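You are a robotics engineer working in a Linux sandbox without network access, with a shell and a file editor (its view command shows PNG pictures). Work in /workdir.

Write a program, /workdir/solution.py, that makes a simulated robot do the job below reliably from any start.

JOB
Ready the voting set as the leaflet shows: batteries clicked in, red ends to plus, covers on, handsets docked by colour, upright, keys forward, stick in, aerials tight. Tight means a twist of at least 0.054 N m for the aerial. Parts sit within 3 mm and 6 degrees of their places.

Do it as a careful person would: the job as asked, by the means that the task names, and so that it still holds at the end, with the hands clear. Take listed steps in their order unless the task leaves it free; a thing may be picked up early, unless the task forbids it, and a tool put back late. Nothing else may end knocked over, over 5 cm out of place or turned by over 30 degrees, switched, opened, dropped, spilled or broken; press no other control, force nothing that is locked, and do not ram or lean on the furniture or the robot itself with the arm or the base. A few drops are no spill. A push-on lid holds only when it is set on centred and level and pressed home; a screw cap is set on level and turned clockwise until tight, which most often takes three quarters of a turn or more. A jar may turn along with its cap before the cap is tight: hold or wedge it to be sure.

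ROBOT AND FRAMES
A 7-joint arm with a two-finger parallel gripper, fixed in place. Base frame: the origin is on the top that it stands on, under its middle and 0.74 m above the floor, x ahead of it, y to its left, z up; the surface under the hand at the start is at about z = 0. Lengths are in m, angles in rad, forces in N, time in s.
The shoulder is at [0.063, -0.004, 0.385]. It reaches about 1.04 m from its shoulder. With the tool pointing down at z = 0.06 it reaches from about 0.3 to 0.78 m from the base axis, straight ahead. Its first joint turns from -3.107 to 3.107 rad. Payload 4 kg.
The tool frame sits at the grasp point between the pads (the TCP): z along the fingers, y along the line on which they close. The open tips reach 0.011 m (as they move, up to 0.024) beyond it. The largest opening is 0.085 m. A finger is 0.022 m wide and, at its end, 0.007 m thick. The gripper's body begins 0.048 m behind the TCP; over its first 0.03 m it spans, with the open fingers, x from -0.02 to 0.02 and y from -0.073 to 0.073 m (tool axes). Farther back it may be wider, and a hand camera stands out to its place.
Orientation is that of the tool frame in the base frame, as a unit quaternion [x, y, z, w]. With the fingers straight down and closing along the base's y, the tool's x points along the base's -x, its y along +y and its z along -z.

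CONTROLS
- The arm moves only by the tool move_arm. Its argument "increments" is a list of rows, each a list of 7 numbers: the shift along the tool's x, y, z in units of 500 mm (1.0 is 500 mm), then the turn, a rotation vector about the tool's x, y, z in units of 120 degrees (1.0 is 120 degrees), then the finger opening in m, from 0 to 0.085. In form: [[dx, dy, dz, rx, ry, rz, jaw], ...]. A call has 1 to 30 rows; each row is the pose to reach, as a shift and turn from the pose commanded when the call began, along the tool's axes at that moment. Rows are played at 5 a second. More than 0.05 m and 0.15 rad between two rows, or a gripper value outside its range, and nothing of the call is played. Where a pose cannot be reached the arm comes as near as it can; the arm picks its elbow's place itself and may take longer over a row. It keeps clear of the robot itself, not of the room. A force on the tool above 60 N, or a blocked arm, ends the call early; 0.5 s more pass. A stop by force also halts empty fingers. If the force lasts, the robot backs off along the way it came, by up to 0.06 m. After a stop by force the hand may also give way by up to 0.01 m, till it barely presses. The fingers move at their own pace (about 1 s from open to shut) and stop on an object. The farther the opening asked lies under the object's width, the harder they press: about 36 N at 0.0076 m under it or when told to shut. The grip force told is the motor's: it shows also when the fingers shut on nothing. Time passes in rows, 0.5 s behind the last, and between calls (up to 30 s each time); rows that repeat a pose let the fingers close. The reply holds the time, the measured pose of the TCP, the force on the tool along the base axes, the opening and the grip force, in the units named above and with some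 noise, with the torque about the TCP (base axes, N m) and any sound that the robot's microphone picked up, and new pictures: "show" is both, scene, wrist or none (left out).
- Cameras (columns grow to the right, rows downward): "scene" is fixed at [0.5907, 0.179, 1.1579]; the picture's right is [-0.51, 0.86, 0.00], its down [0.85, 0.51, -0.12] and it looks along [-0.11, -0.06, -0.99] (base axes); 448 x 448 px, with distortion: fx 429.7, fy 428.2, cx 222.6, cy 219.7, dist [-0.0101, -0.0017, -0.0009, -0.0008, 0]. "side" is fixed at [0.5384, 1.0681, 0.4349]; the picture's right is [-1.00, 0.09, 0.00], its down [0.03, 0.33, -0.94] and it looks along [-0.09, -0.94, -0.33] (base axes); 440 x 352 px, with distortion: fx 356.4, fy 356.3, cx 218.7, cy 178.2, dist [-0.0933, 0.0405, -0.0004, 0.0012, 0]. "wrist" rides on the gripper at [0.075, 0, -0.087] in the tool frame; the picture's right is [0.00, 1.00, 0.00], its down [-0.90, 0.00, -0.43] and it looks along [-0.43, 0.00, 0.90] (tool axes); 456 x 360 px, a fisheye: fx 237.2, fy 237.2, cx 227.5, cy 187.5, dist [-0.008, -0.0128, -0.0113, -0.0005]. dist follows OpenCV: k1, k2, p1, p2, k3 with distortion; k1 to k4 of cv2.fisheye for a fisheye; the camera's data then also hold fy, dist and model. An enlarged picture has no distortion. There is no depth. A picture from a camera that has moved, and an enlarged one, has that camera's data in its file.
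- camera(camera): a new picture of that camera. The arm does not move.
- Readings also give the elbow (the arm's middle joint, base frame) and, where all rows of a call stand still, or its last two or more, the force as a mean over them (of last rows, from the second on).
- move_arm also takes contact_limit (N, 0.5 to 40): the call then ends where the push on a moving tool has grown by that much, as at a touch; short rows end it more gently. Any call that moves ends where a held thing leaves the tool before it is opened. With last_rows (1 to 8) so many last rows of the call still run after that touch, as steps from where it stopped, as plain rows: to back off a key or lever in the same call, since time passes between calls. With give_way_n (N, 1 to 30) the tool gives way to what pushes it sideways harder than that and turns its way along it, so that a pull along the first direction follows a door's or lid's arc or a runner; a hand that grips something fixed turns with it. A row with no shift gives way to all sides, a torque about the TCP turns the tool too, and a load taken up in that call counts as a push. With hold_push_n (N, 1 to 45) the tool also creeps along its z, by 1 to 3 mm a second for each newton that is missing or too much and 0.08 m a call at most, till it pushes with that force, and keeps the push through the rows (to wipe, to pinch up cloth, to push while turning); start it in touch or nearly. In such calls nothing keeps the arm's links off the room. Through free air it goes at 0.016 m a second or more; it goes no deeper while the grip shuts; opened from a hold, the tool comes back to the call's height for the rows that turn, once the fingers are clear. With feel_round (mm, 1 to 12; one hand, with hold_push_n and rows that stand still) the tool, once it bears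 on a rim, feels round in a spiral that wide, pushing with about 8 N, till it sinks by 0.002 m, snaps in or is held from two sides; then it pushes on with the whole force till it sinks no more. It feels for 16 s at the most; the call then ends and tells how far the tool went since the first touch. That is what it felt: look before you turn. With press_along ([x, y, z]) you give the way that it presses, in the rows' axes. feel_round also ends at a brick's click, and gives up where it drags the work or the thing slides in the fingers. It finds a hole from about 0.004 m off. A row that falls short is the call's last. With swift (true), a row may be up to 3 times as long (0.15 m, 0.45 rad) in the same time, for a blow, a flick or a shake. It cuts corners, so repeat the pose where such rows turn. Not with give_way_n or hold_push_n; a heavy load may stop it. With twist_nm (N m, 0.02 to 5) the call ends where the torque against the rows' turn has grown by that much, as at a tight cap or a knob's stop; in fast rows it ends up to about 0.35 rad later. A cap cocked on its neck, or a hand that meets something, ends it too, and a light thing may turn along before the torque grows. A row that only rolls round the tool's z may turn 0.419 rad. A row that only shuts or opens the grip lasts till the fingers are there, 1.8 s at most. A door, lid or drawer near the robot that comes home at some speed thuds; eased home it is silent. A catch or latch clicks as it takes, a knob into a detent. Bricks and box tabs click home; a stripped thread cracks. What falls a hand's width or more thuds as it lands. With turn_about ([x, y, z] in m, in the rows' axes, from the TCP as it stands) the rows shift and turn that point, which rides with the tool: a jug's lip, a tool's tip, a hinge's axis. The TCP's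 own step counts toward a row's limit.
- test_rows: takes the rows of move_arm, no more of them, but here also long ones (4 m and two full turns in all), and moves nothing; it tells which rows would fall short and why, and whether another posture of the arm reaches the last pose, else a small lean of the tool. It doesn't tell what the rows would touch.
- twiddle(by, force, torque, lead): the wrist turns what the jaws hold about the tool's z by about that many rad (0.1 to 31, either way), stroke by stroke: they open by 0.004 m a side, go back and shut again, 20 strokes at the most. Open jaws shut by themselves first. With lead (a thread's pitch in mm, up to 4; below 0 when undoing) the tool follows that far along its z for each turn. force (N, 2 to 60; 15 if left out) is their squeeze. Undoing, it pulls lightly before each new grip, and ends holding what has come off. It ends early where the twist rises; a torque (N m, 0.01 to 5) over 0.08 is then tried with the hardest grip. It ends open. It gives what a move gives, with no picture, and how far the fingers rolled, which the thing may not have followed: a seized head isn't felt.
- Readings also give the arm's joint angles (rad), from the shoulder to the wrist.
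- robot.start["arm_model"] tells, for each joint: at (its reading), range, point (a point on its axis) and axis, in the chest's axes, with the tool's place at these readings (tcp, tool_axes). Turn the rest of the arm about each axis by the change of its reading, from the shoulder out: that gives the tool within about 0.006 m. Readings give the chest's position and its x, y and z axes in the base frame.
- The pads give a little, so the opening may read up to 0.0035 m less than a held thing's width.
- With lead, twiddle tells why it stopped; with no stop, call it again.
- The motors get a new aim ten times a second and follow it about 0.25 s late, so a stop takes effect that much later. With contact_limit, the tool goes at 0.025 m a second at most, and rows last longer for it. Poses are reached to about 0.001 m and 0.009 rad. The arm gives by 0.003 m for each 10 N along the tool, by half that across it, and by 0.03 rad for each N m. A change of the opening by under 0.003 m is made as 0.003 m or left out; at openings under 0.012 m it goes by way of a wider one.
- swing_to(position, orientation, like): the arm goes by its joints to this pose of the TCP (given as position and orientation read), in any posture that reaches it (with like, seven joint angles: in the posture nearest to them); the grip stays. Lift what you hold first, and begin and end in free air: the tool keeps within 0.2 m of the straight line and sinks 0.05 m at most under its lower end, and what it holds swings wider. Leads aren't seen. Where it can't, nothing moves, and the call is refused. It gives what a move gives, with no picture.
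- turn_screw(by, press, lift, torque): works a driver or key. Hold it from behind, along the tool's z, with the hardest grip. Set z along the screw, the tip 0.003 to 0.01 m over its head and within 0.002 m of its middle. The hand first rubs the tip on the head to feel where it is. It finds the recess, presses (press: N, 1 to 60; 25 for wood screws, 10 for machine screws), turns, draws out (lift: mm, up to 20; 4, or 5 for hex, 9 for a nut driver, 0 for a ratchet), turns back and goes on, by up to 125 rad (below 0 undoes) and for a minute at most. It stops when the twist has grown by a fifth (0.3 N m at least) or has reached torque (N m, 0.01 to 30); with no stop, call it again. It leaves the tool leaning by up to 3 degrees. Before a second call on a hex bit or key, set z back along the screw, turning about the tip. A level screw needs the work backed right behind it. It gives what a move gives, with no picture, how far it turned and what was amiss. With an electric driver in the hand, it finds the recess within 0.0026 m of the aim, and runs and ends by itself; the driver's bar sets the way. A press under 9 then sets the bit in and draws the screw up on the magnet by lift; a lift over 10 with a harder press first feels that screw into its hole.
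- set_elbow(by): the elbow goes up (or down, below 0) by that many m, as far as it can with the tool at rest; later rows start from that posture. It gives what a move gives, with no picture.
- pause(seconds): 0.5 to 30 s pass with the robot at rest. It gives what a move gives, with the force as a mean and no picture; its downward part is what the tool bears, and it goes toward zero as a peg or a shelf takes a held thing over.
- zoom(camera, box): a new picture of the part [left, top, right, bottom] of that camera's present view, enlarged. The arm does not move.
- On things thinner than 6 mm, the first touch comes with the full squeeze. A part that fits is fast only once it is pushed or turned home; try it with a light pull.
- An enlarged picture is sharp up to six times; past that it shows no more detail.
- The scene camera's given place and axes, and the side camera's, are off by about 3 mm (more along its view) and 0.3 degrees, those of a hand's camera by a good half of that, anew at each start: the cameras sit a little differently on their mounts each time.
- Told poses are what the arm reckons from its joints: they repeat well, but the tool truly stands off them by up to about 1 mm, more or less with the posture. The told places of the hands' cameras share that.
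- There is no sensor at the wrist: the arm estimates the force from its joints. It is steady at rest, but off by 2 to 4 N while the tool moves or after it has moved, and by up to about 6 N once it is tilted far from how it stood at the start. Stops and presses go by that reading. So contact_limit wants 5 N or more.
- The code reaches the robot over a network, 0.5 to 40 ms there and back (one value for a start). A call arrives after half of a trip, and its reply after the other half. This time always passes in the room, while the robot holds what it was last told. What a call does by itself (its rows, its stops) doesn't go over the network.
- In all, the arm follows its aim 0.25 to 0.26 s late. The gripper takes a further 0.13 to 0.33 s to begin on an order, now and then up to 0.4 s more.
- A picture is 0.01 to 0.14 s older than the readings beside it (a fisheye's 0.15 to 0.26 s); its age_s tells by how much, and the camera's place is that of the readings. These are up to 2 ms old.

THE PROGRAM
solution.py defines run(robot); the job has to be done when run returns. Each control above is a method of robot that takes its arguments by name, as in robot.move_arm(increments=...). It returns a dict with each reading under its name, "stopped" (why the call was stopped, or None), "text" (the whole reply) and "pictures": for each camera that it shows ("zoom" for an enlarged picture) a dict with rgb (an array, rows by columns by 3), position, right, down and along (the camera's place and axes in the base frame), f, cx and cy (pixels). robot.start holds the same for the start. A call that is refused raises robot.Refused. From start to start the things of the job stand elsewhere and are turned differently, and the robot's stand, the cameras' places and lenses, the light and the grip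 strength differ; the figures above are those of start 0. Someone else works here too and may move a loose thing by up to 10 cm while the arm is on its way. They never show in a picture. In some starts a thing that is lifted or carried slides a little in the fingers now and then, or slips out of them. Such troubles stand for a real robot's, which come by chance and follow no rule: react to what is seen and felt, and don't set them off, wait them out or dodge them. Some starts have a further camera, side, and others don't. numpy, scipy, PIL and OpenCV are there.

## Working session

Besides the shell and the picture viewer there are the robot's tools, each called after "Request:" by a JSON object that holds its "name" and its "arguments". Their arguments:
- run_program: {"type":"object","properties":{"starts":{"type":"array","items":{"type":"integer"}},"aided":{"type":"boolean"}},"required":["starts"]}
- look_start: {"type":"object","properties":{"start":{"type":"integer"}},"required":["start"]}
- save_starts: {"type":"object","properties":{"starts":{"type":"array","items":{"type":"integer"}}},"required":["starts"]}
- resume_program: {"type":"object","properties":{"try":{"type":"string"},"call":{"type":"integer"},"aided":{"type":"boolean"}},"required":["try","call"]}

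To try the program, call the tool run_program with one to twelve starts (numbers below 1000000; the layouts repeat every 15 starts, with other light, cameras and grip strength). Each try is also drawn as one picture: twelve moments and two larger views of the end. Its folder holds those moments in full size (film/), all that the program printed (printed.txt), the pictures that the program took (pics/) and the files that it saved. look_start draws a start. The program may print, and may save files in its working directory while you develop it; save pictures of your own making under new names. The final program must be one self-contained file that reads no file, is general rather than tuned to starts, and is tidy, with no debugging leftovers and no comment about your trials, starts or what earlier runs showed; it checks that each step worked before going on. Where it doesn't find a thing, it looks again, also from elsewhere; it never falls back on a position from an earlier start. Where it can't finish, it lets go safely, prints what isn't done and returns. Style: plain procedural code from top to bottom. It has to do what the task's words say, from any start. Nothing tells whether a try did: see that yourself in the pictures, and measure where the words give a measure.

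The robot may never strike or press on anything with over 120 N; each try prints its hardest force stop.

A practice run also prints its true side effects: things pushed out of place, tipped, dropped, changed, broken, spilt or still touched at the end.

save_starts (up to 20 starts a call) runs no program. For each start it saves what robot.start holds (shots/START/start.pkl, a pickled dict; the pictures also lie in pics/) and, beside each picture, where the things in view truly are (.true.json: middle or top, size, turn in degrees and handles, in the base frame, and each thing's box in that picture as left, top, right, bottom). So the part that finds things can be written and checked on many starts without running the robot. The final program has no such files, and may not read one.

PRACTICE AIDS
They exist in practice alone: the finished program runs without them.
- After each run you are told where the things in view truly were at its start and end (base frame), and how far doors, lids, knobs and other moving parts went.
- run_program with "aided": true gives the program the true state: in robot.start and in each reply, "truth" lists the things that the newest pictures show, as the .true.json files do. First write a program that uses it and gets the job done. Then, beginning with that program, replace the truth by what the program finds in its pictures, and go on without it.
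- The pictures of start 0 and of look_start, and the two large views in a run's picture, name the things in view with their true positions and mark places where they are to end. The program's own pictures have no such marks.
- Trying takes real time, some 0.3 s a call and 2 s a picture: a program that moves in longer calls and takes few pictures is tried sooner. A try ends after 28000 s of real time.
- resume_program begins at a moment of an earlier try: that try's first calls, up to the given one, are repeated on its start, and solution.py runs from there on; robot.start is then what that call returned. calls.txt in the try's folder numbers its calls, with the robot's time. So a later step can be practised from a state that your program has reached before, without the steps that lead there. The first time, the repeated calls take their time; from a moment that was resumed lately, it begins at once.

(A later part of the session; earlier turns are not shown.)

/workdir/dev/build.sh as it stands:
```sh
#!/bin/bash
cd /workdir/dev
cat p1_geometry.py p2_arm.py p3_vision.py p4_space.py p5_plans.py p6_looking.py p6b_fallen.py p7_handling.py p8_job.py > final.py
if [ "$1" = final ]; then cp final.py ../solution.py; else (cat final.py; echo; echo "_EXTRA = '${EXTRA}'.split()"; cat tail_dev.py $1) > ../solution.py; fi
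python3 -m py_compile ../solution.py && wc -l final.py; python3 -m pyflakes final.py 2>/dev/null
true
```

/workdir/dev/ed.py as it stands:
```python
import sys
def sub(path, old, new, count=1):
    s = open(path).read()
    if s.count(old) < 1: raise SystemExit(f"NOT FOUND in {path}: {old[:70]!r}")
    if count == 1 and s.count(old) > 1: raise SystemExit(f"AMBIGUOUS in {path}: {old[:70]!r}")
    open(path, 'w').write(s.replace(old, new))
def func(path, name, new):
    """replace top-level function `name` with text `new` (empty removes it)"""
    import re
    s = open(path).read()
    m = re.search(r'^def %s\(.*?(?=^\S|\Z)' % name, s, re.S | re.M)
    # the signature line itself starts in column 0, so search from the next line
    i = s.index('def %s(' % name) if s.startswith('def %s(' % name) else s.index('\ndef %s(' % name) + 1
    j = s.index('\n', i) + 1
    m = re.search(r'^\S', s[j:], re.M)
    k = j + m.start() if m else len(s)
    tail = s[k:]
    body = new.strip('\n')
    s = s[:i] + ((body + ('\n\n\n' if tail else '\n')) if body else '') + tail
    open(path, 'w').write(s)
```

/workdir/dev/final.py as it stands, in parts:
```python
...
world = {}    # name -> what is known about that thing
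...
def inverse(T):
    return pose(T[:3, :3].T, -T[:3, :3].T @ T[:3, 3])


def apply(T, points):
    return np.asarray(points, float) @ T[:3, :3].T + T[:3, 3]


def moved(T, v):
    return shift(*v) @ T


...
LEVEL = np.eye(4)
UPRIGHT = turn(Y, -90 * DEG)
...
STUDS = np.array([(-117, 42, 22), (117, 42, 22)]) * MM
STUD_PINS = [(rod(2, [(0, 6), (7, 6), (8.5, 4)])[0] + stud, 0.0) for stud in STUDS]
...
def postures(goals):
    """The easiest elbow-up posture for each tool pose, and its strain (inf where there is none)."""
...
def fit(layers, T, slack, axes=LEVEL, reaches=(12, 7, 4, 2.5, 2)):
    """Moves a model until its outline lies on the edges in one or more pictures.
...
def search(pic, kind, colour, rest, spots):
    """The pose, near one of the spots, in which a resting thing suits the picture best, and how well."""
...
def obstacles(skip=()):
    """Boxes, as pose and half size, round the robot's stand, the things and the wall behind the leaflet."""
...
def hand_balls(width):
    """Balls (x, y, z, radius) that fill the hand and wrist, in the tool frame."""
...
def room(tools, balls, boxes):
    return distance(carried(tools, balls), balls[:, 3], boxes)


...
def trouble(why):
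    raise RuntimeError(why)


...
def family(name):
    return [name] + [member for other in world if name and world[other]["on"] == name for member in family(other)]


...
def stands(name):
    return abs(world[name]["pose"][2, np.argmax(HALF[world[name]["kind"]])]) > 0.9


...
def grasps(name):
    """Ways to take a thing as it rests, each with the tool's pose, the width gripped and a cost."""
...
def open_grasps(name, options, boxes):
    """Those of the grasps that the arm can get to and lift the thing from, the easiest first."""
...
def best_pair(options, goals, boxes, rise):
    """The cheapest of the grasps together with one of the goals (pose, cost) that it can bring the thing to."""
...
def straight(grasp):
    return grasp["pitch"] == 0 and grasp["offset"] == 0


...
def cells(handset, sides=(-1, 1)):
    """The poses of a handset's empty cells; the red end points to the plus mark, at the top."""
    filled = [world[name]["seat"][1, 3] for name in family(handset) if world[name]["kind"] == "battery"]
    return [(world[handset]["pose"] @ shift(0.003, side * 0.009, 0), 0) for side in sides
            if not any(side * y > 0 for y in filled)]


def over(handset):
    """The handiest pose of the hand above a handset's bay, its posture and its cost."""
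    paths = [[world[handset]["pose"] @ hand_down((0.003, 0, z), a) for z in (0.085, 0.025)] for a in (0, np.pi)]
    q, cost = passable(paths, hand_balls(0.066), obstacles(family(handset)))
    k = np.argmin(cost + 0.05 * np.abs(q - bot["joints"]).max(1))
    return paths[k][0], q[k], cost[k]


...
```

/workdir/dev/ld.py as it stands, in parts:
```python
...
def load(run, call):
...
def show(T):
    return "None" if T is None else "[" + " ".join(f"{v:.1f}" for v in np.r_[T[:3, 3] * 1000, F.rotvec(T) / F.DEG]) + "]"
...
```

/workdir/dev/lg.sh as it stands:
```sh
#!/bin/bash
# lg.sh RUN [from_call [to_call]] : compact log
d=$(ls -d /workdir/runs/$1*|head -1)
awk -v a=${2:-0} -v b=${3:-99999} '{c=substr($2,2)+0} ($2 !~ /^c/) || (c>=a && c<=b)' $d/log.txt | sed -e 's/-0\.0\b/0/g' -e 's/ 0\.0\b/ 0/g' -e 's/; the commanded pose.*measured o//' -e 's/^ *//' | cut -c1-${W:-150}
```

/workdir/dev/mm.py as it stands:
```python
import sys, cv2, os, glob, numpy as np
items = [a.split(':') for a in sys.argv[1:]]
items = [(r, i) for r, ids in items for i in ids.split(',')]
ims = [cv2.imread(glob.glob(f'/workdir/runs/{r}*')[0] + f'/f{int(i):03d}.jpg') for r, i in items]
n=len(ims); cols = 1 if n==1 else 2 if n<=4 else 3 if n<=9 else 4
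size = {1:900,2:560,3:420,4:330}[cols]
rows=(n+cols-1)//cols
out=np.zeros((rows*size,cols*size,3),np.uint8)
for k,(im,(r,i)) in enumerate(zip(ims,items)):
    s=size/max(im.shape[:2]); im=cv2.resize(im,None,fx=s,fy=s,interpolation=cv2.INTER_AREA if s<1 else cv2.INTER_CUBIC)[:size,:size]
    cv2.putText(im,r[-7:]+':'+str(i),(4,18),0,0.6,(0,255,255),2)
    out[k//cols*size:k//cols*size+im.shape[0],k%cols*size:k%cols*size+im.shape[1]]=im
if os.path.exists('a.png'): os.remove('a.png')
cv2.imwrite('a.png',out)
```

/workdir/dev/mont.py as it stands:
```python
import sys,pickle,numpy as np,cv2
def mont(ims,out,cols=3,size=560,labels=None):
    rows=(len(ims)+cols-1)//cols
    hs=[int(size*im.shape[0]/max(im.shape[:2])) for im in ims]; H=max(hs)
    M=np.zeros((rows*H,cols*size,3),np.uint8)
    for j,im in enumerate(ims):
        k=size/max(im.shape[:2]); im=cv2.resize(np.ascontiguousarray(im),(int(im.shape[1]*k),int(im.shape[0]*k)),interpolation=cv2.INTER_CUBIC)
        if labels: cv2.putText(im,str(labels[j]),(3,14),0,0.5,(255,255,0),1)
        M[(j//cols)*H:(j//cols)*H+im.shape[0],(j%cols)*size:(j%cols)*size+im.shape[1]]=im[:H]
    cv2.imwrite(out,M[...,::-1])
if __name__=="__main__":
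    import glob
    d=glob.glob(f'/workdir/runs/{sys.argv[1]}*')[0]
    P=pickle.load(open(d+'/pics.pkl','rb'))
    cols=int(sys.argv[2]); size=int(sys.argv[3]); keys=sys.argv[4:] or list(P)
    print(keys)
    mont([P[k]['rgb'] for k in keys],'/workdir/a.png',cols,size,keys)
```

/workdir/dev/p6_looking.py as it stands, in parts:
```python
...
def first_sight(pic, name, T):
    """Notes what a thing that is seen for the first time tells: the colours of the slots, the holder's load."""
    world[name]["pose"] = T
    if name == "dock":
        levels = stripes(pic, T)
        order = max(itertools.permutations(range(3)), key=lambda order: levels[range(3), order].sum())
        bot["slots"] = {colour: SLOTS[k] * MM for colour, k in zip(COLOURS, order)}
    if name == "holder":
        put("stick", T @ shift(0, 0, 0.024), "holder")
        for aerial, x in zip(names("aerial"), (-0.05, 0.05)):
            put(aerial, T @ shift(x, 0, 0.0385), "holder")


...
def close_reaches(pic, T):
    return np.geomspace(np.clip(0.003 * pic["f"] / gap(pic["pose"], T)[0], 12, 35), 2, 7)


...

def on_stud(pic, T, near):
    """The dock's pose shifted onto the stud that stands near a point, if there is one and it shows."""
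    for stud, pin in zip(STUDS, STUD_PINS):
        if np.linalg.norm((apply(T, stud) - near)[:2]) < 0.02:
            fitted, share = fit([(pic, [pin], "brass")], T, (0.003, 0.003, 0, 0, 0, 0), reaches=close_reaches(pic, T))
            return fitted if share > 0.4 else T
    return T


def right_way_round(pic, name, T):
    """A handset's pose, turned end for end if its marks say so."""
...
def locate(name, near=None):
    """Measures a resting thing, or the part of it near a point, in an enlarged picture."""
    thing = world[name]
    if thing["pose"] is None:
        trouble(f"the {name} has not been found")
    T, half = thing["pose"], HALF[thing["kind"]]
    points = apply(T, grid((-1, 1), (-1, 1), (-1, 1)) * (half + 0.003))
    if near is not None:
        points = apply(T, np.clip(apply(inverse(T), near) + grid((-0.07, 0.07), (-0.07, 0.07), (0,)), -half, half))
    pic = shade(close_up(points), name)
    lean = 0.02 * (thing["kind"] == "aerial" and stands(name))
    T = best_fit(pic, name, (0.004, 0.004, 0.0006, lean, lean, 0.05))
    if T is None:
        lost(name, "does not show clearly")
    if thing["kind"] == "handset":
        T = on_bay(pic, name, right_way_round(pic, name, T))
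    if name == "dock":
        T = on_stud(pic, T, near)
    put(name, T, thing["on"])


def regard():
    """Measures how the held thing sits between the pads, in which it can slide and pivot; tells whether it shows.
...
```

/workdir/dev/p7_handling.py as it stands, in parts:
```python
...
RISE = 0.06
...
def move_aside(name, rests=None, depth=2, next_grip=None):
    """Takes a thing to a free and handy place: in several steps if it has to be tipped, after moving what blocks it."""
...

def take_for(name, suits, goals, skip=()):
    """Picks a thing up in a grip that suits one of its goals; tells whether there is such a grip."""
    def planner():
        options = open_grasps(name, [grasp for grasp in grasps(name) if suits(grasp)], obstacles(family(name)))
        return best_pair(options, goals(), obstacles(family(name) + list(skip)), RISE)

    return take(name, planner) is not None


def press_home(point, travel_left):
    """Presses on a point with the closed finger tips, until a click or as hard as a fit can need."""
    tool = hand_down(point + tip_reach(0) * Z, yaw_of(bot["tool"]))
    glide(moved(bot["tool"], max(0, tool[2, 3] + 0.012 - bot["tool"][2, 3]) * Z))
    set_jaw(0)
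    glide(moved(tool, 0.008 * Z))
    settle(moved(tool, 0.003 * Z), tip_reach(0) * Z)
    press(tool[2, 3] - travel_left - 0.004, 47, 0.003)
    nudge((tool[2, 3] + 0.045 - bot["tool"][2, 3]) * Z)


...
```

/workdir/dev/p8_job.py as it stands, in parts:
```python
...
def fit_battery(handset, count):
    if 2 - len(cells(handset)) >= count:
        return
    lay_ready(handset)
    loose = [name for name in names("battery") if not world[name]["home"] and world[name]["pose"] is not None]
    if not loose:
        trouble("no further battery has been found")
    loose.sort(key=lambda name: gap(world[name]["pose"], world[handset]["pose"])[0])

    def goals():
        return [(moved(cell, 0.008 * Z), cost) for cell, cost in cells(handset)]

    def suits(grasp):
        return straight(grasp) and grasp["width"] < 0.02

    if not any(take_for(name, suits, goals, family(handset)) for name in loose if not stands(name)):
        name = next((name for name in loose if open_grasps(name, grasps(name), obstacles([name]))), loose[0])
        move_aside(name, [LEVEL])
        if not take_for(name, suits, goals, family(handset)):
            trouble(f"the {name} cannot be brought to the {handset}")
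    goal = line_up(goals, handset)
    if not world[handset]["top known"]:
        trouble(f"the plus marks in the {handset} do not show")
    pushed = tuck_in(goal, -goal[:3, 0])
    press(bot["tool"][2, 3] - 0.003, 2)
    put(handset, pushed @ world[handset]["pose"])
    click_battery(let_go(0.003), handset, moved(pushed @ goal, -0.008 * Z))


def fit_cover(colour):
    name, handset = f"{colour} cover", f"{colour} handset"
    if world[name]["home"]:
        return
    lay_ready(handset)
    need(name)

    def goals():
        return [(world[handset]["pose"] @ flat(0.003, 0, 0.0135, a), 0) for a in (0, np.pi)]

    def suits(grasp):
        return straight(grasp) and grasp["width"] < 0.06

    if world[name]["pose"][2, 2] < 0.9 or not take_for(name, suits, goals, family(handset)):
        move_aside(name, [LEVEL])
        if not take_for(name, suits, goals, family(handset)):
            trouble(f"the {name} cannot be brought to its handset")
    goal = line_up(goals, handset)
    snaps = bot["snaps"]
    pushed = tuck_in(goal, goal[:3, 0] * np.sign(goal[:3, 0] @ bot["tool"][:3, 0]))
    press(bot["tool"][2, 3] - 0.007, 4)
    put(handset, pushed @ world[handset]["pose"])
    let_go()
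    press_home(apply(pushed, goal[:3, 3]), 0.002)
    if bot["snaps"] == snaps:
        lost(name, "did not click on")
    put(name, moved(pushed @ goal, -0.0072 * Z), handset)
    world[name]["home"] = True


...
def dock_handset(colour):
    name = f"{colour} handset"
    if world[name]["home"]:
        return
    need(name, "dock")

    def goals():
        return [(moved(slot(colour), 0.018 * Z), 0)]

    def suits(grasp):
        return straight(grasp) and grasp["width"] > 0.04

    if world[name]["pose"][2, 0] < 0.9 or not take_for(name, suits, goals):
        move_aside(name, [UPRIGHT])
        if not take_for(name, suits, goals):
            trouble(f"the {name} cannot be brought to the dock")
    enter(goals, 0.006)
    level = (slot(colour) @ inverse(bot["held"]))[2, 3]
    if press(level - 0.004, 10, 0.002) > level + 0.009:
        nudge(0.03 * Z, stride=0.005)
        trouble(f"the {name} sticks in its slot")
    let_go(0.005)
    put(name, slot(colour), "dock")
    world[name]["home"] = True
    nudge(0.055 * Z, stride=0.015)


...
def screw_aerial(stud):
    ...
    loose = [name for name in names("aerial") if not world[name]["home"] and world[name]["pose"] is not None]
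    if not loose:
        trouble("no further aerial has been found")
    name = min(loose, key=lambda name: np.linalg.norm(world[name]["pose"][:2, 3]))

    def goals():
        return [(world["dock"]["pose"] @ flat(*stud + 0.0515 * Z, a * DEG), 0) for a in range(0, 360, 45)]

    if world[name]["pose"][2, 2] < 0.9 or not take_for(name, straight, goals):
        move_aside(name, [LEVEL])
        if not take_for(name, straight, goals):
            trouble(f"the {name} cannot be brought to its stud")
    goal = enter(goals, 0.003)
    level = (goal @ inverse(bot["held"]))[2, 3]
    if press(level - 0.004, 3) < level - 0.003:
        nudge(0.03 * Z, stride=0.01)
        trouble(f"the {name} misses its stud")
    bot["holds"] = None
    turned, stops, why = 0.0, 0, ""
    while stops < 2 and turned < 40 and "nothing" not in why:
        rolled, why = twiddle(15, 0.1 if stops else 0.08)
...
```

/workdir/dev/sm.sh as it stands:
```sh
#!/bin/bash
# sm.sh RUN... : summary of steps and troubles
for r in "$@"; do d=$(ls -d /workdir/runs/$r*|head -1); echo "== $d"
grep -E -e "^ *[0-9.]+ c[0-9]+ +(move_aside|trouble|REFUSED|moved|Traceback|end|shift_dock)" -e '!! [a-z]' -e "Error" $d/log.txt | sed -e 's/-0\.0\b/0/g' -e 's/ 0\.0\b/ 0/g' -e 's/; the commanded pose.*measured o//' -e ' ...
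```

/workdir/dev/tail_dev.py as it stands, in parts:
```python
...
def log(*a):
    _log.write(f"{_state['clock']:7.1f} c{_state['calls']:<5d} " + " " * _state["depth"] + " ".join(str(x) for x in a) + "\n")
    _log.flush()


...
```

Request:
{"name": "run_program", "arguments": {"starts": [4,11,12,13,14], "aided": true}}

```text
start 4: the program ran to its end; ended at 1497 s after 1093 calls; force stops 0; side effects: none; picture: runs/035_start4/film.png
truly, at the start (base frame, m): voting dock middle [0.67, -0.14, 0.027], turned 134.0 degrees; blue voting handset middle [0.638, -0.263, 0.012], turned -44.0 degrees; green voting handset middle [0.544, -0.407, 0.012], turned -73.0 degrees; orange voting handset middle [0.475, -0.172, 0.012], turned 84.0 degrees; battery middle [0.289, -0.13, 0.007], turned -24.0 degrees; battery middle [0.364, 0.082, 0.007], turned -159.0 degrees; blue battery cover middle [0.313, 0.182, 0.006], turned -68.0 degrees; battery middle [0.366, -0.305, 0.007], turned 141.0 degrees; battery middle [0.195, -0.189, 0.007], turned 106.0 degrees; green battery cover middle [0.481, 0.056, 0.006], turned 74.0 degrees; battery middle [0.507, -0.039, 0.007], turned 106.0 degrees; battery middle [0.387, 0.22, 0.007], turned -104.0 degrees; orange battery cover middle [0.477, 0.197, 0.006], turned -14.0 degrees; aerial middle [0.746, -0.32, 0.05], turned -45.0 degrees; aerial middle [0.817, -0.39, 0.05], turned -45.0 degrees; receiver stick middle [0.781, -0.355, 0.035], turned -45.0 degrees
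truly, at the end (base frame, m): voting dock middle [0.67, -0.14, 0.027], turned 134.0 degrees; blue voting handset middle [0.738, -0.186, 0.083], turned -136.0 degrees; green voting handset middle [0.682, -0.129, 0.083], turned -136.0 degrees; orange voting handset middle [0.626, -0.072, 0.083], turned -136.0 degrees; battery middle [0.744, -0.193, 0.086], turned 135.0 degrees; battery middle [0.676, -0.123, 0.086], turned -46.0 degrees; blue battery cover middle [0.734, -0.19, 0.086], turned -133.0 degrees; battery middle [0.619, -0.066, 0.086], turned -46.0 degrees; battery middle [0.732, -0.18, 0.086], turned -47.0 degrees; green battery cover middle [0.678, -0.133, 0.086], turned -134.0 degrees; battery middle [0.632, -0.079, 0.086], turned -46.0 degrees; battery middle [0.688, -0.136, 0.086], turned 135.0 degrees; orange battery cover middle [0.622, -0.076, 0.086], turned 131.0 degrees; aerial middle [0.722, -0.253, 0.091], turned -44.0 degrees; aerial middle [0.558, -0.086, 0.091], turned 3.0 degrees; receiver stick middle [0.613, -0.139, 0.058], turned -46.0 degrees
The voting set is ready.

start 11: the program ran to its end; ended at 1397 s after 1025 calls; force stops 0; side effects: none; picture: runs/035_start11/film.png
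truly, at the start (base frame, m): voting dock middle [0.513, 0.015, 0.027], turned -144.0 degrees; blue voting handset middle [0.341, 0.106, 0.012], turned 122.0 degrees; green voting handset middle [0.229, -0.002, 0.012], turned -124.0 degrees; orange voting handset middle [0.391, 0.317, 0.012], turned -71.0 degrees; battery middle [0.466, 0.229, 0.007], turned 37.0 degrees; battery middle [0.482, 0.176, 0.007], turned -102.0 degrees; blue battery cover middle [0.782, 0.361, 0.006], turned 90.0 degrees; battery middle [0.752, 0.174, 0.007], turned 28.0 degrees; battery middle [0.565, 0.459, 0.007], turned 34.0 degrees; green battery cover middle [0.616, 0.196, 0.006], turned -45.0 degrees; battery middle [0.805, 0.15, 0.007], turned 35.0 degrees; battery middle [0.513, 0.35, 0.007], turned 136.0 degrees; orange battery cover middle [0.695, 0.244, 0.006], turned -114.0 degrees; aerial middle [0.364, -0.109, 0.05], turned -103.0 degrees; aerial middle [0.342, -0.206, 0.05], turned -103.0 degrees; receiver stick middle [0.353, -0.157, 0.035], turned -103.0 degrees
truly, at the end (base frame, m): voting dock middle [0.512, 0.016, 0.027], turned -144.0 degrees; blue voting handset middle [0.568, 0.076, 0.083], turned -54.0 degrees; green voting handset middle [0.503, 0.028, 0.083], turned -54.0 degrees; orange voting handset middle [0.438, -0.019, 0.083], turned -54.0 degrees; battery middle [0.445, -0.014, 0.086], turned -143.0 degrees; battery middle [0.51, 0.033, 0.086], turned -143.0 degrees; blue battery cover middle [0.572, 0.071, 0.086], turned 49.0 degrees; battery middle [0.496, 0.022, 0.086], turned -159.0 degrees; battery middle [0.576, 0.081, 0.086], turned -144.0 degrees; green battery cover middle [0.506, 0.023, 0.086], turned -52.0 degrees; battery middle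 [0.561, 0.07, 0.086], turned -141.0 degrees; battery middle [0.431, -0.025, 0.086], turned 35.0 degrees; orange battery cover middle [0.441, -0.024, 0.086], turned -57.0 degrees; aerial middle [0.632, 0.05, 0.091], turned -49.0 degrees; aerial middle [0.442, -0.087, 0.091], turned -50.0 degrees; receiver stick middle [0.503, -0.04, 0.058], turned -144.0 degrees
The voting set is ready.

start 12: the program ran to its end; ended at 1709 s after 1233 calls; force stops 0; side effects: none; picture: runs/035_start12/film.png
truly, at the start (base frame, m): voting dock middle [0.443, -0.006, 0.027], turned -135.0 degrees; blue voting handset middle [0.349, 0.077, 0.012], turned -138.0 degrees; green voting handset middle [0.195, 0.046, 0.012], turned -147.0 degrees; orange voting handset middle [0.399, 0.28, 0.012], turned -165.0 degrees; battery middle [0.667, 0.077, 0.007], turned -30.0 degrees; battery middle [0.582, 0.458, 0.007], turned 46.0 degrees; blue battery cover middle [0.777, 0.407, 0.006], turned -102.0 degrees; battery middle [0.836, 0.181, 0.007], turned 166.0 degrees; battery middle [0.609, 0.241, 0.007], turned 46.0 degrees; green battery cover middle [0.607, 0.153, 0.006], turned -110.0 degrees; battery middle [0.478, 0.2, 0.007], turned 0.0 degrees; battery middle [0.42, 0.156, 0.007], turned 16.0 degrees; orange battery cover middle [0.715, 0.189, 0.006], turned -111.0 degrees; aerial middle [0.324, -0.181, 0.05], turned -152.0 degrees; aerial middle [0.235, -0.228, 0.05], turned -152.0 degrees; receiver stick middle [0.28, -0.204, 0.035], turned -152.0 degrees
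truly, at the end (base frame, m): voting dock middle [0.444, -0.005, 0.027], turned -135.0 degrees; blue voting handset middle [0.489, 0.063, 0.083], turned -45.0 degrees; green voting handset middle [0.433, 0.006, 0.083], turned -46.0 degrees; orange voting handset middle [0.376, -0.051, 0.083], turned -45.0 degrees; battery middle [0.44, 0.012, 0.086], turned -132.0 degrees; battery middle [0.427, -0.001, 0.086], turned 43.0 degrees; blue battery cover middle [0.493, 0.059, 0.086], turned 28.0 degrees; battery middle [0.496, 0.069, 0.086], turned -134.0 degrees; battery middle [0.383, -0.045, 0.086], turned -133.0 degrees; green battery cover middle [0.437, 0.002, 0.086], turned -43.0 degrees; battery middle [0.483, 0.056, 0.086], turned 43.0 degrees; battery middle [0.37, -0.058, 0.086], turned 45.0 degrees; orange battery cover middle [0.381, -0.056, 0.086], turned -47.0 degrees; aerial middle [0.391, -0.118, 0.091], turned -133.0 degrees; aerial middle [0.556, 0.049, 0.091], turned -130.0 degrees; receiver stick middle [0.444, -0.061, 0.058], turned -135.0 degrees
batteries in the orange handset: the battery 1 slipped out of the fingers
batteries in the orange handset: the battery 3 slipped out of the fingers
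batteries in the green handset: the battery 5 slipped out of the fingers
docking the green handset: the green handset slipped out of the fingers
docking the green handset: the green handset slipped out of the fingers
The voting set is ready.

start 13: the program ran to its end; ended at 693 s after 596 calls; force stops 0; side effects: none; picture: runs/035_start13/film.png
truly, at the start (base frame, m): voting dock middle [0.399, -0.008, 0.027], turned -150.0 degrees; blue voting handset middle [0.31, 0.113, 0.012], turned -133.0 degrees; green voting handset middle [0.17, 0.138, 0.012], turned -168.0 degrees; orange voting handset middle [0.344, 0.262, 0.012], turned -124.0 degrees; battery middle [0.792, 0.236, 0.007], turned 143.0 degrees; battery middle [0.29, 0.378, 0.007], turned -164.0 degrees; blue battery cover middle [0.686, 0.462, 0.006], turned 157.0 degrees; battery middle [0.478, 0.426, 0.007], turned -88.0 degrees; battery middle [0.699, 0.091, 0.007], turned -159.0 degrees; green battery cover middle [0.535, 0.182, 0.006], turned -94.0 degrees; battery middle [0.723, 0.17, 0.007], turned 41.0 degrees; battery middle [0.263, 0.182, 0.007], turned 150.0 degrees; orange battery cover middle [0.621, 0.126, 0.006], turned -150.0 degrees; aerial middle [0.27, -0.168, 0.05], turned -165.0 degrees; aerial middle [0.173, -0.194, 0.05], turned -165.0 degrees; receiver stick middle [0.221, -0.181, 0.035], turned -165.0 degrees
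truly, at the end (base frame, m): voting dock middle [0.399, -0.008, 0.027], turned -150.0 degrees; blue voting handset middle [0.315, 0.114, 0.012], turned -133.0 degrees; green voting handset middle [0.238, 0.38, 0.012], turned -121.0 degrees; orange voting handset middle [0.35, 0.265, 0.012], turned -124.0 degrees; battery middle [0.43, 0.391, 0.007], turned 90.0 degrees; battery middle [0.341, 0.268, 0.012], turned -124.0 degrees; blue battery cover middle [0.686, 0.462, 0.006], turned 157.0 degrees; battery middle [0.244, 0.373, 0.012], turned -121.0 degrees; battery middle [0.319, 0.106, 0.012], turned -133.0 degrees; green battery cover middle [0.535, 0.182, 0.006], turned -94.0 degrees; battery middle [0.229, 0.382, 0.012], turned -120.0 degrees; battery middle [0.356, 0.258, 0.012], turned -125.0 degrees; orange battery cover middle [0.621, 0.126, 0.006], turned -150.0 degrees; aerial middle [0.27, -0.168, 0.05], turned -165.0 degrees; aerial middle [0.173, -0.194, 0.05], turned -165.0 degrees; receiver stick middle [0.221, -0.181, 0.035], turned -165.0 degrees
batteries in the green handset: the green handset slipped out of the fingers
batteries in the blue handset: the battery 3 cannot be brought to the blue handset
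batteries in the blue handset: the battery 3 cannot be brought to the blue handset
batteries in the blue handset: the battery 3 cannot be brought to the blue handset
batteries in the blue handset: the battery 3 cannot be brought to the blue handset
batteries in the blue handset: the battery 3 cannot be brought to the blue handset
batteries in the blue handset: the battery 3 cannot be brought to the blue handset
batteries in the blue handset: the battery 3 cannot be brought to the blue handset
batteries in the blue handset: the battery 3 cannot be brought to the blue handset
Not done: batteries in the blue handset; the orange cover; the green cover; the blue cover; bringing the dock within reach; docking the orange handset; docking the green handset; docking the blue handset; the stick; the left aerial; the right aerial

start 14: the program ran to its end; ended at 1559 s after 1105 calls; force stops 0; side effects: none; picture: runs/035_start14/film.png
truly, at the start (base frame, m): voting dock middle [0.384, -0.076, 0.027], turned -134.0 degrees; blue voting handset middle [0.21, 0.012, 0.012], turned 124.0 degrees; green voting handset middle [0.129, -0.153, 0.012], turned -111.0 degrees; orange voting handset middle [0.326, 0.178, 0.012], turned -55.0 degrees; battery middle [0.656, 0.323, 0.007], turned -11.0 degrees; battery middle [0.69, 0.022, 0.007], turned -74.0 degrees; blue battery cover middle [0.838, 0.203, 0.006], turned -168.0 degrees; battery middle [0.419, 0.372, 0.007], turned 34.0 degrees; battery middle [0.533, 0.021, 0.007], turned -54.0 degrees; green battery cover middle [0.606, 0.073, 0.006], turned -145.0 degrees; battery middle [0.502, 0.359, 0.007], turned -161.0 degrees; battery middle [0.489, 0.442, 0.007], turned 12.0 degrees; orange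 battery cover middle [0.64, 0.199, 0.006], turned -68.0 degrees; aerial middle [0.291, -0.25, 0.05], turned -169.0 degrees; aerial middle [0.193, -0.27, 0.05], turned -169.0 degrees; receiver stick middle [0.242, -0.26, 0.035], turned -169.0 degrees
truly, at the end (base frame, m): voting dock middle [0.383, -0.075, 0.027], turned -134.0 degrees; blue voting handset middle [0.428, -0.007, 0.083], turned -44.0 degrees; green voting handset middle [0.373, -0.064, 0.083], turned -44.0 degrees; orange voting handset middle [0.317, -0.122, 0.083], turned -45.0 degrees; battery middle [0.379, -0.058, 0.086], turned 46.0 degrees; battery middle [0.422, -0.014, 0.086], turned -128.0 degrees; blue battery cover middle [0.432, -0.012, 0.086], turned 129.0 degrees; battery middle [0.311, -0.129, 0.086], turned 46.0 degrees; battery middle [0.434, -0.001, 0.086], turned 45.0 degrees; green battery cover middle [0.377, -0.068, 0.086], turned 53.0 degrees; battery middle [0.323, -0.116, 0.086], turned -134.0 degrees; battery middle [0.367, -0.071, 0.086], turned 53.0 degrees; orange battery cover middle [0.321, -0.126, 0.086], turned -132.0 degrees; aerial middle [0.332, -0.189, 0.091], turned -87.0 degrees; aerial middle [0.495, -0.02, 0.091], turned -132.0 degrees; receiver stick middle [0.385, -0.132, 0.058], turned -135.0 degrees
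batteries in the green handset: the battery 1 was not between the fingers
the right aerial: the dock does not show clearly
The voting set is ready.
```

```bash
cd /workdir/dev; ./sm.sh 035_start13 | head -24; cat > t_a.py <<'E'
from ld import *
load('035_start13', 500)
for n in ('dock', 'blue handset', 'green handset', 'orange handset', 'battery 3', 'rack'): print(n, show(F.world[n]['pose']))
h = 'blue handset'
print(F.over(h)[1:])
goals = [(F.moved(cell, 0.008 * F.Z), cost) for cell, cost in F.cells(h)]
print([show(g) for g, _ in goals])
name = 'battery 3'
opts = F.open_grasps(name, [g for g in F.grasps(name) if F.straight(g) and g['width'] < 0.02], F.obstacles([name]))
print(len(opts))
for skip in ([], ['dock'], ['orange handset'], ['rack']):
    p = F.best_pair(opts, goals, F.obstacles([name] + F.family(h) + skip), F.RISE)
    print(skip, p and p['total'])
for o in opts:
    tool = goals[0][0] @ F.inverse(o['held'])
    print(show(tool), F.postures([tool, F.moved(tool, 0.06 * F.Z)]), F.room([tool, F.moved(tool, 0.06 * F.Z)], F.hand_balls(0.022), F.obstacles([name] + F.family(h))))
E
python3 t_a.py
```

```text
== /workdir/runs/035_start13
43.2 c24 moved battery 1 [1.2 5.6 0 0 0 -5.6]
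61.2 c37 moved battery 1 [-0.1 -5.7 0 0 0 1.2]
136.2 c112 move_aside green handset list
161.3 c132 trouble the green handset slipped out of the fingers
161.8 c133 !! the held thing left the toolne [] z 89.7 F [3.4, -0.8, 0.5] w 0.0413
352.7 c301 move_aside battery 3 list
394.1 c333 trouble the battery 3 cannot be brought to the blue handset
400.7 c340 move_aside battery 3 list
434.8 c368 trouble the battery 3 cannot be brought to the blue handset
440.9 c375 move_aside battery 3 list
472.5 c401 trouble the battery 3 cannot be brought to the blue handset
478.4 c408 move_aside battery 3 list
516.9 c440 trouble the battery 3 cannot be brought to the blue handset
523.2 c447 move_aside battery 3 list
560.2 c478 trouble the battery 3 cannot be brought to the blue handset
566.1 c485 move_aside battery 3 list
604.4 c518 trouble the battery 3 cannot be brought to the blue handset
610.6 c525 move_aside battery 3 list
645.1 c555 trouble the battery 3 cannot be brought to the blue handset
651.0 c562 move_aside battery 3 list
687.2 c593 trouble the battery 3 cannot be brought to the blue handset
693.1 c596 end
dock [400.1 -6.9 22.0 -0.0 -0.0 -149.8]
blue handset [311.9 115.8 11.1 -0.0 -0.0 -133.0]
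green handset [237.3 380.4 10.8 -0.0 0.0 -120.5]
orange handset [350.6 266.4 11.2 -0.0 0.0 -124.4]
battery 3 [429.4 391.1 67.8 -0.0 0.0 89.8]
rack [528.1 313.4 5.0 0.0 0.0 -135.0]
(array([ 0.40101733,  0.6530257 , -0.02795898,  2.42782061,  0.27150327,
        0.06317345,  0.12548756]), np.float64(0.5194131685669788))
['[303.2 119.7 19.1 -0.0 -0.0 -133.0]']
2
[] None
['dock'] None
['orange handset'] None
['rack'] None
[303.2 119.7 40.5 71.8 -165.1 0.0] (array([[ 0.40038093,  0.85888797, -0.0685684 ,  2.43073   , -0.34359815,
        -0.15429649, -2.42737543],
       [ 0.        ,  0.        ,  0.        ,  0.        ,  0.        ,
         0.        ,  0.        ]]), array([0.56716314,        inf])) [0.05923164 0.08290463]
[303.2 119.7 40.5 165.1 71.8 -0.0] (array([[ 0.4666294 ,  0.85465416,  0.01876836,  2.43073   ,  0.10106494,
        -0.14212847,  0.26535731],
       [ 0.40713442,  0.63808237, -0.06051023,  2.43073   ,  0.43919793,
         0.08439545, -0.07397995]]), array([0.53253945, 0.53419407])) [0.05923164 0.08290463]
```

```bash
cd /workdir/dev; cat > e.py <<'E'
from ed import *
sub('p7_handling.py', '''def press_home(point, travel_left):''', '''def fetch(name, how, suits, goals, handset=None):
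    """Picks a thing up for one of its goals; sets it down handily first, and then its handset, if no grip suits."""
    if not take_for(name, suits, goals, handset):
        move_aside(name, [how])
        if not take_for(name, suits, goals, handset):
            if handset:
                move_aside(handset, [LEVEL])
            trouble(f"the {name} cannot be brought to its place")


def press_home(point, travel_left):''')
sub('p7_handling.py', '''def take_for(name, suits, goals, skip=()):''', '''def take_for(name, suits, goals, handset):''')
sub('p7_handling.py', '''obstacles(family(name) + list(skip)), RISE)''', '''obstacles(family(name) + family(handset)), RISE)''')
sub('p8_job.py', '''    if not any(take_for(name, suits, goals, family(handset)) for name in loose if not stands(name)):
        name = next((name for name in loose if open_grasps(name, grasps(name), obstacles([name]))), loose[0])
        move_aside(name, [LEVEL])
        if not take_for(name, suits, goals, family(handset)):
            trouble(f"the {name} cannot be brought to the {handset}")
''', '''    if not any(take_for(name, suits, goals, handset) for name in loose):
        name = next((name for name in loose if open_grasps(name, grasps(name), obstacles([name]))), loose[0])
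        fetch(name, LEVEL, suits, goals, handset)
''')
sub('p8_job.py', '''    if world[name]["pose"][2, 2] < 0.9 or not take_for(name, suits, goals, family(handset)):
        move_aside(name, [LEVEL])
        if not take_for(name, suits, goals, family(handset)):
            trouble(f"the {name} cannot be brought to its handset")
''', '''    fetch(name, LEVEL, suits, goals, handset)
''')
sub('p8_job.py', '''    if world[name]["pose"][2, 0] < 0.9 or not take_for(name, suits, goals):
        move_aside(name, [UPRIGHT])
        if not take_for(name, suits, goals):
            trouble(f"the {name} cannot be brought to the dock")
''', '''    fetch(name, UPRIGHT, suits, goals)
''')
sub('p8_job.py', '''    if not take_for(name, suits, goals):
        move_aside(name, [LEVEL])
        if not take_for(name, suits, goals):
            trouble("the stick cannot be brought to its port")
''', '''    fetch(name, LEVEL, suits, goals)
''')
sub('p8_job.py', '''    if world[name]["pose"][2, 2] < 0.9 or not take_for(name, straight, goals):
        move_aside(name, [LEVEL])
        if not take_for(name, straight, goals):
            trouble(f"the {name} cannot be brought to its stud")
''', '''    fetch(name, LEVEL, straight, goals)
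''')
E
python3 e.py; EXTRA="drag_out" ./build.sh; ./lg.sh 035_start14 | grep -B8 -A12 "trouble the dock"
```

```text
2365 final.py
1330.9 c1015  !! the twist at the wrist rose to the torque asked for ['fingers rolled: 0.035'] z 133.6 F [-0.1, -0.7, -0.6] w 0.0171
1333.3 c1017  take aerial 2 fn
1338.6 c1022   locate f073 aerial 2 d [1.9 -1.9 -0.2 2.1 -1.3 0.4] share 0.59 at [291.3 -249.2 49.3 2.2 -1.1 12.4]
1346.9 c1028   -> {pitch=0.000 offset=0.000 width=0.011 opening=0.027 cost=0.053 total=0.086}
1346.9 c1028  line_up fn dock
1346.9 c1028   low way len 0.09 top 0.197 0.3s q [-0.62, 0.41, 0, 2.17, 0, 0.58, -0.68]
1349.0 c1029   followed miss 0.0004 q [-0.75, 0.42, -0.17, 2.16, 0.11, 0.58, -0.78]
1350.0 c1031   regard f074 aerial 2 d [0.4 0.8 0.6 1.0 -0.5 0] share 0.40 at [332.8 -188.4 155.3 1.1 -0.4 46.2]
1350.0 c1033   trouble the dock does not show clearly
1350.0 c1033   locate f075 dock d [-3.4 -0.4 0 0 0 0.2] share 0.52 at [385.7 -72.8 21.5 0 0 -133.8]
1350.0 c1033  set_down [590.0 70.0 45.5 0 0 90.0]
1350.0 c1033   line_up fn
1350.0 c1033    low way len 0.38 top 0.196 0.4s q [0.13, 0.82, 0, 1.51, 0.01, 0.81, -0.67]
1356.7 c1035    followed miss 0.0012 q [-0.03, 0.84, -0.29, 1.51, 0.31, 0.83, -0.9]
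1357.7 c1037    regard f076 aerial 2 d [-1.0 -1.3 -0.3 -2.8 1.8 0] share 0.69 at [591.0 69.4 104.7 -3.9 -0.8 90.1]
1357.7 c1038    -> [590.0 70.0 45.5 0 0 90.0]
1365.1 c1044   press 0.0711 3
1368.8 c1049    -> 0.0870
1368.8 c1049   let_go
1370.2 c1050    -> aerial 2
1371.7 c1051  survey
```

```bash
cd /workdir/dev; python3 mm.py 035_start14:73,74,75,76 >/dev/null; ./lg.sh 035_start14 1051 1105 | grep -E "locate|regard|!!|fallen"
```

```text
1383.7 c1063   locate f078 aerial 2 d [-0.2 0.6 0.2 -0.3 0.1 0.5] share 0.86 at [590.8 69.9 45.7 -0.3 -0.1 90.5]
1399.6 c1074   regard f079 aerial 2 d [-0.3 0.3 0 0.2 -0.2 0] share 0.49 at [333.8 -189.5 154.2 0.4 -0.2 91.0]
1399.6 c1076   locate f080 dock d [0.2 -0.4 0.1 0 0 0.1] share 0.78 at [383.2 -75.4 21.6 0 0 -133.9]
1408.5 c1084  locate f081 dock d [-0.2 0.2 0 0 0 0] share 0.90 at [383.4 -75.4 21.7 0 0 -133.8]
1482.3 c1098  !!  ['fingers rolled: 14.992'] z 135.3 F [0.8, 2.0, -0.1] w 0.0177
1537.7 c1099  !! the twist at the wrist rose to the torque asked for ['fingers rolled: 9.879'] z 134.0 F [0.9, 0.2, -0.4] w 0.0171
1550.0 c1100  !! the twist at the wrist rose to the torque asked for ['fingers rolled: 0.035'] z 133.8 F [-0.1, 0.8, -0.6] w 0.0165
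```

View /workdir/dev/a.png

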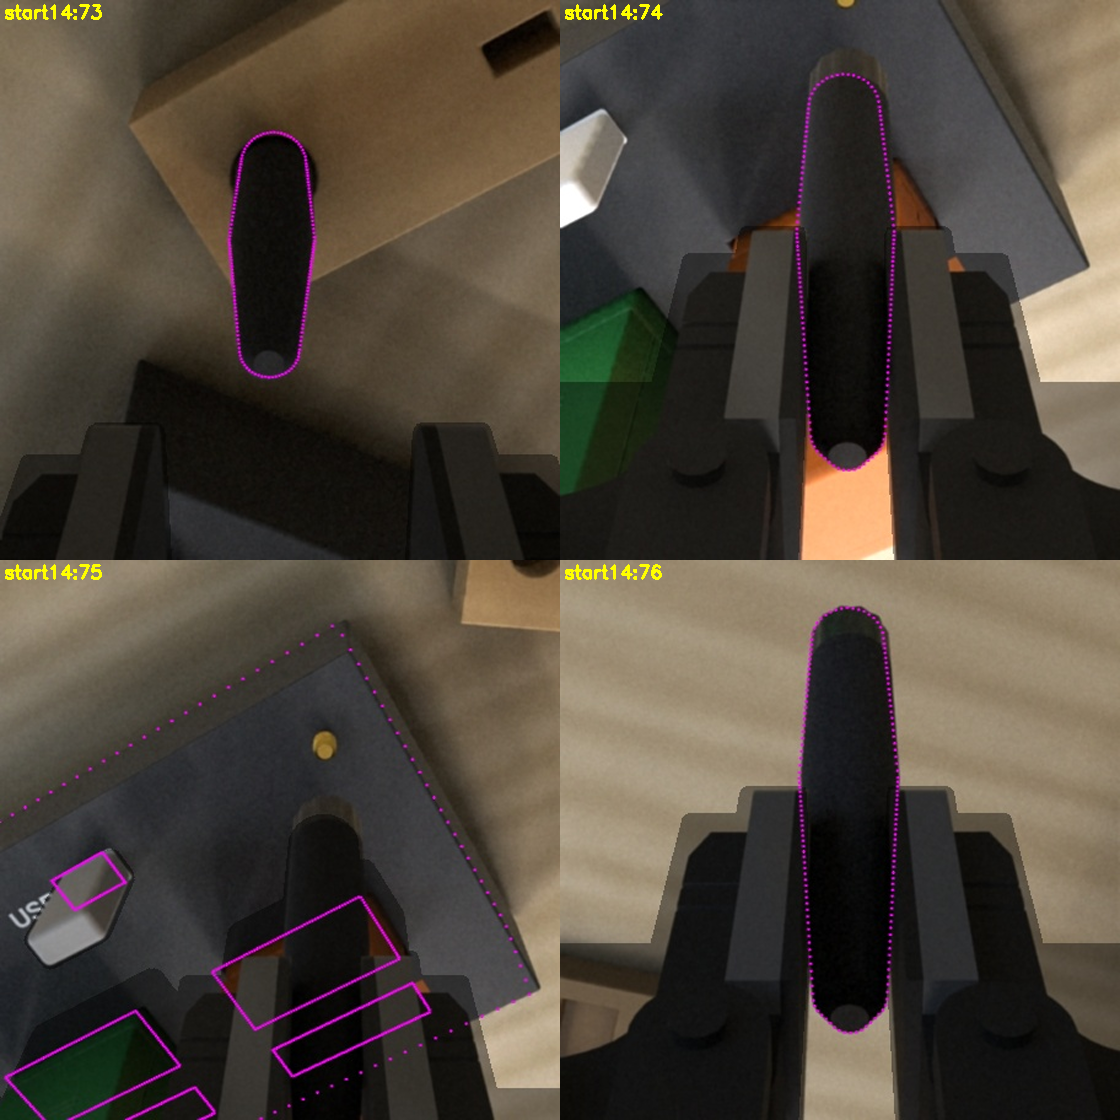

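```bash
cd /workdir/dev; cat > st.py <<'E'
import sys, glob, re
for r in sys.argv[1:]:
  for d in sorted(glob.glob(f'/workdir/runs/{r}*')):
    L = open(d + '/log.txt').read().splitlines()
    out, held = [], None
    for i, l in enumerate(L):
        m = re.search(r'regard f\d+ (\w+ \w+|stick) d \[(.*?)\] share ([\d.]+)', l)
        if m: held = m.group(1).split(); share = m.group(3)
        if ' feel_in ' in l:
            j = next(k for k in range(i + 1, len(L)) if re.search(r'-> (True|False)|trouble|^ *[\d.]+ c\d+ +(survey|line_up)', L[k]))
            n = sum(' press ' in x for x in L[i:j])
            kind = 'aerial' if 'aerial' in held else 'stick' if 'stick' in held else 'battery' if 'battery' in held else held[-1]
            if kind in ('aerial', 'stick') or n > 1 or 'True' not in L[j]:
                out.append(f"{kind}({share}) c{re.search(r' c(\d+)', l).group(1)} {'felt ' * (n > 1)}{'ok' if 'True' in L[j] else 'NO'}")
    print(d.split('/')[-1], '; '.join(out))
E
python3 st.py 033 035
```

```text
033_start10 handset(0.94) c701 felt ok; handset(1.00) c920 felt ok; stick(0.87) c968 felt ok; aerial(0.40) c1022 felt ok; aerial(0.48) c1064 felt ok
033_start4 
033_start5 handset(1.00) c650 felt ok; handset(0.99) c726 felt ok; stick(0.78) c895 ok; aerial(0.78) c981 felt ok; aerial(0.58) c1058 ok
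033_start7 handset(0.97) c711 felt ok; handset(0.92) c935 felt ok; stick(0.68) c978 felt ok; aerial(0.56) c1064 felt ok; aerial(0.66) c1134 ok
035_start11 handset(0.97) c729 felt ok; stick(0.83) c860 felt NO; stick(0.95) c894 ok; aerial(0.59) c959 felt ok; aerial(0.71) c1003 ok
035_start12 stick(0.86) c1109 felt ok; aerial(0.80) c1164 ok; aerial(0.55) c1212 felt ok
035_start13 
035_start14 handset(0.87) c781 felt ok; handset(1.00) c892 felt ok; stick(0.86) c940 felt ok; aerial(0.71) c998 ok; aerial(0.49) c1084 ok
035_start4 handset(0.96) c831 felt ok; stick(0.86) c914 felt ok; aerial(0.39) c997 ok; aerial(0.37) c1075 ok
```

```bash
cd /workdir/dev; cat > e.py <<'E'
from ed import *
func('p6_looking.py', 'on_stud', '''def on_stud(pic, T, near):
    """The dock's pose T, or its last one, shifted onto the stud near a point; T itself if no stud shows there."""
    dock = world["dock"]["pose"] if T is None else T
    for stud, pin in zip(STUDS, STUD_PINS):
        if np.linalg.norm((apply(dock, stud) - near)[:2]) < 0.02:
            slack = (0.003, 0.003, 0, 0, 0, 0)
            fitted, share = fit([(pic, [pin], "brass")], dock, slack, reaches=close_reaches(pic, dock))
            return fitted if share > 0.4 else T
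    return T
''')
sub('p6_looking.py', '''    if name == "dock":
        T = on_stud(pic, T, near)
''', '')
sub('p6_looking.py', '''lean, lean, 0.05))
''', '''lean, lean, 0.05))
    if name == "dock":
        T = on_stud(pic, T, near)
''')
sub('p8_job.py', '''    fetch(name, LEVEL, straight, goals)
''', '''    fetch(name, LEVEL, straight, goals)
    regard()
''')
E
python3 e.py; EXTRA="drag_out" ./build.sh; ./lg.sh 035_start11 850 900 | grep -vE "low way|followed"; cat drops_x.py
```

```text
2368 final.py
961.5 c850    -> {pitch=-0.524 offset=0.000 width=0.019 opening=0.035 cost=2.209 total=2.693}
961.5 c850   line_up fn dock
965.4 c853    regard f059 stick d [0.5 1.4 0.7 -0.9 0 -0.1] share 0.83 at [503.6 -41.4 124.8 -0.2 1.5 -144.1]
965.4 c855    locate f060 dock d [0.3 -0.9 -0.4 0 0 0.2] share 0.95 at [512.1 15.8 22.3 0 0 -144.1]
965.4 c855    -> [503.2 -40.1 63.8 0 0 -144.1]
970.8 c860   locate f061 dock d [-0.1 -0.7 -0.5 0 0 -0.2] share 0.86 at [511.8 16.4 21.8 0 0 -144.3]
970.8 c860   feel_in [502.7 -39.4 63.3 0 0 -144.3] 0.0035 3 11
976.4 c866    press 0.0930 11
981.5 c873     -> 0.0986
990.6 c874    press 0.0930 9
994.9 c880     -> 0.0986
996.1 c881    -> False
996.1 c881   line_up fn dock
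998.5 c884    regard f062 stick d [-0.2 2.2 1.2 -5.4 0 0] share 0.95 at [504.0 -41.3 124.1 -2.6 7.2 -144.0]
998.5 c886    locate f063 dock d [-0.2 0.3 -0.1 0 0 0.1] share 0.94 at [512.1 16.3 21.7 0 0 -144.2]
998.5 c886    -> [503.0 -39.5 63.2 0 0 -144.2]
1006.4 c894   locate f064 dock d [0.0 -0.6 -0.2 0 0 0] share 0.93 at [511.7 16.7 21.6 0 0 -144.2]
1006.4 c894   feel_in [502.6 -39.1 63.1 0 0 -144.2] 0.0035 4.5000 11
1011.1 c899    press 0.0938 11

def _recover(after):
    for _ in range(4):
        try:
            free_hand(); survey(); put_right(); after()
            return True
        except (RuntimeError, bot["robot"].Refused) as why:
            pass
    log("GAVE UP")


def _drop_test(name, support, dice, height=None, tilt=0, spread=0.6):
    log("TEST", name, "on", support)
    def planner():
        options = open_grasps(name, grasps(name), obstacles(family(name)))
        return options[0] if options else None
    try:
        if take(name, planner) is None:
            log("no grasp"); return
        S = world[support]["pose"] if support else shift(*free_spots(name)[0])
        p = apply(S, dice.uniform(-spread, spread, 3) * HALF[world[support]["kind"]] * (1, 1, 0)) if support else S[:3, 3].copy()
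        p[2] = (extent(support)[1] if support else 0) + (height or dice.uniform(0.03, 0.07)) + (bot["tool"][2, 3] - extent(name)[0])
        for yaw in dice.permutation(24) * 15 * DEG:
            goal = hand_down(p, yaw, tilt * DEG)
            (q,), (cost,) = passable([[goal, goal]], load_balls(), obstacles(family(name)))
            if cost < 1.5:
                travel(goal, q)
                break
        let_go(0.012); play([LEVEL] * 3)
        lost(name, "dropped for the test")
    except (RuntimeError, bot["robot"].Refused):
        pass

    def after():
        need(name)
        if world[name]["pose"][2, 2] < 0.9 and not world[name]["home"]:
            move_aside(name, [LEVEL])
    _recover(after)


def work():
    survey(); get_ready()
    dice = np.random.default_rng(int(bot["at"][0] * 1000) % 1000)
    near = lambda kind: sorted(names(kind), key=lambda n: abs(np.linalg.norm(world[n]["pose"][:2, 3]) - 0.5) if world[n]["pose"] is not None and not world[n]["home"] else 9)
    h = near("handset")[0]
    c = h.replace("handset", "cover")
    _drop_test(near("battery")[0], h, dice, spread=0.3)
    _drop_test(c, h, dice, spread=0.3)
    _drop_test(near("battery")[0], "rack", dice)
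    _drop_test(near("cover")[0], "dock", dice, spread=1.0)
    _drop_test(near("battery")[0], "dock", dice, spread=0.9)
    _drop_test(near("cover")[0], None, dice, height=0.1, tilt=50)
    _drop_test(near("handset")[0], None, dice, height=0.06, tilt=45)
    _drop_test(near("handset")[0], "dock", dice, spread=1.0)
    return []
```

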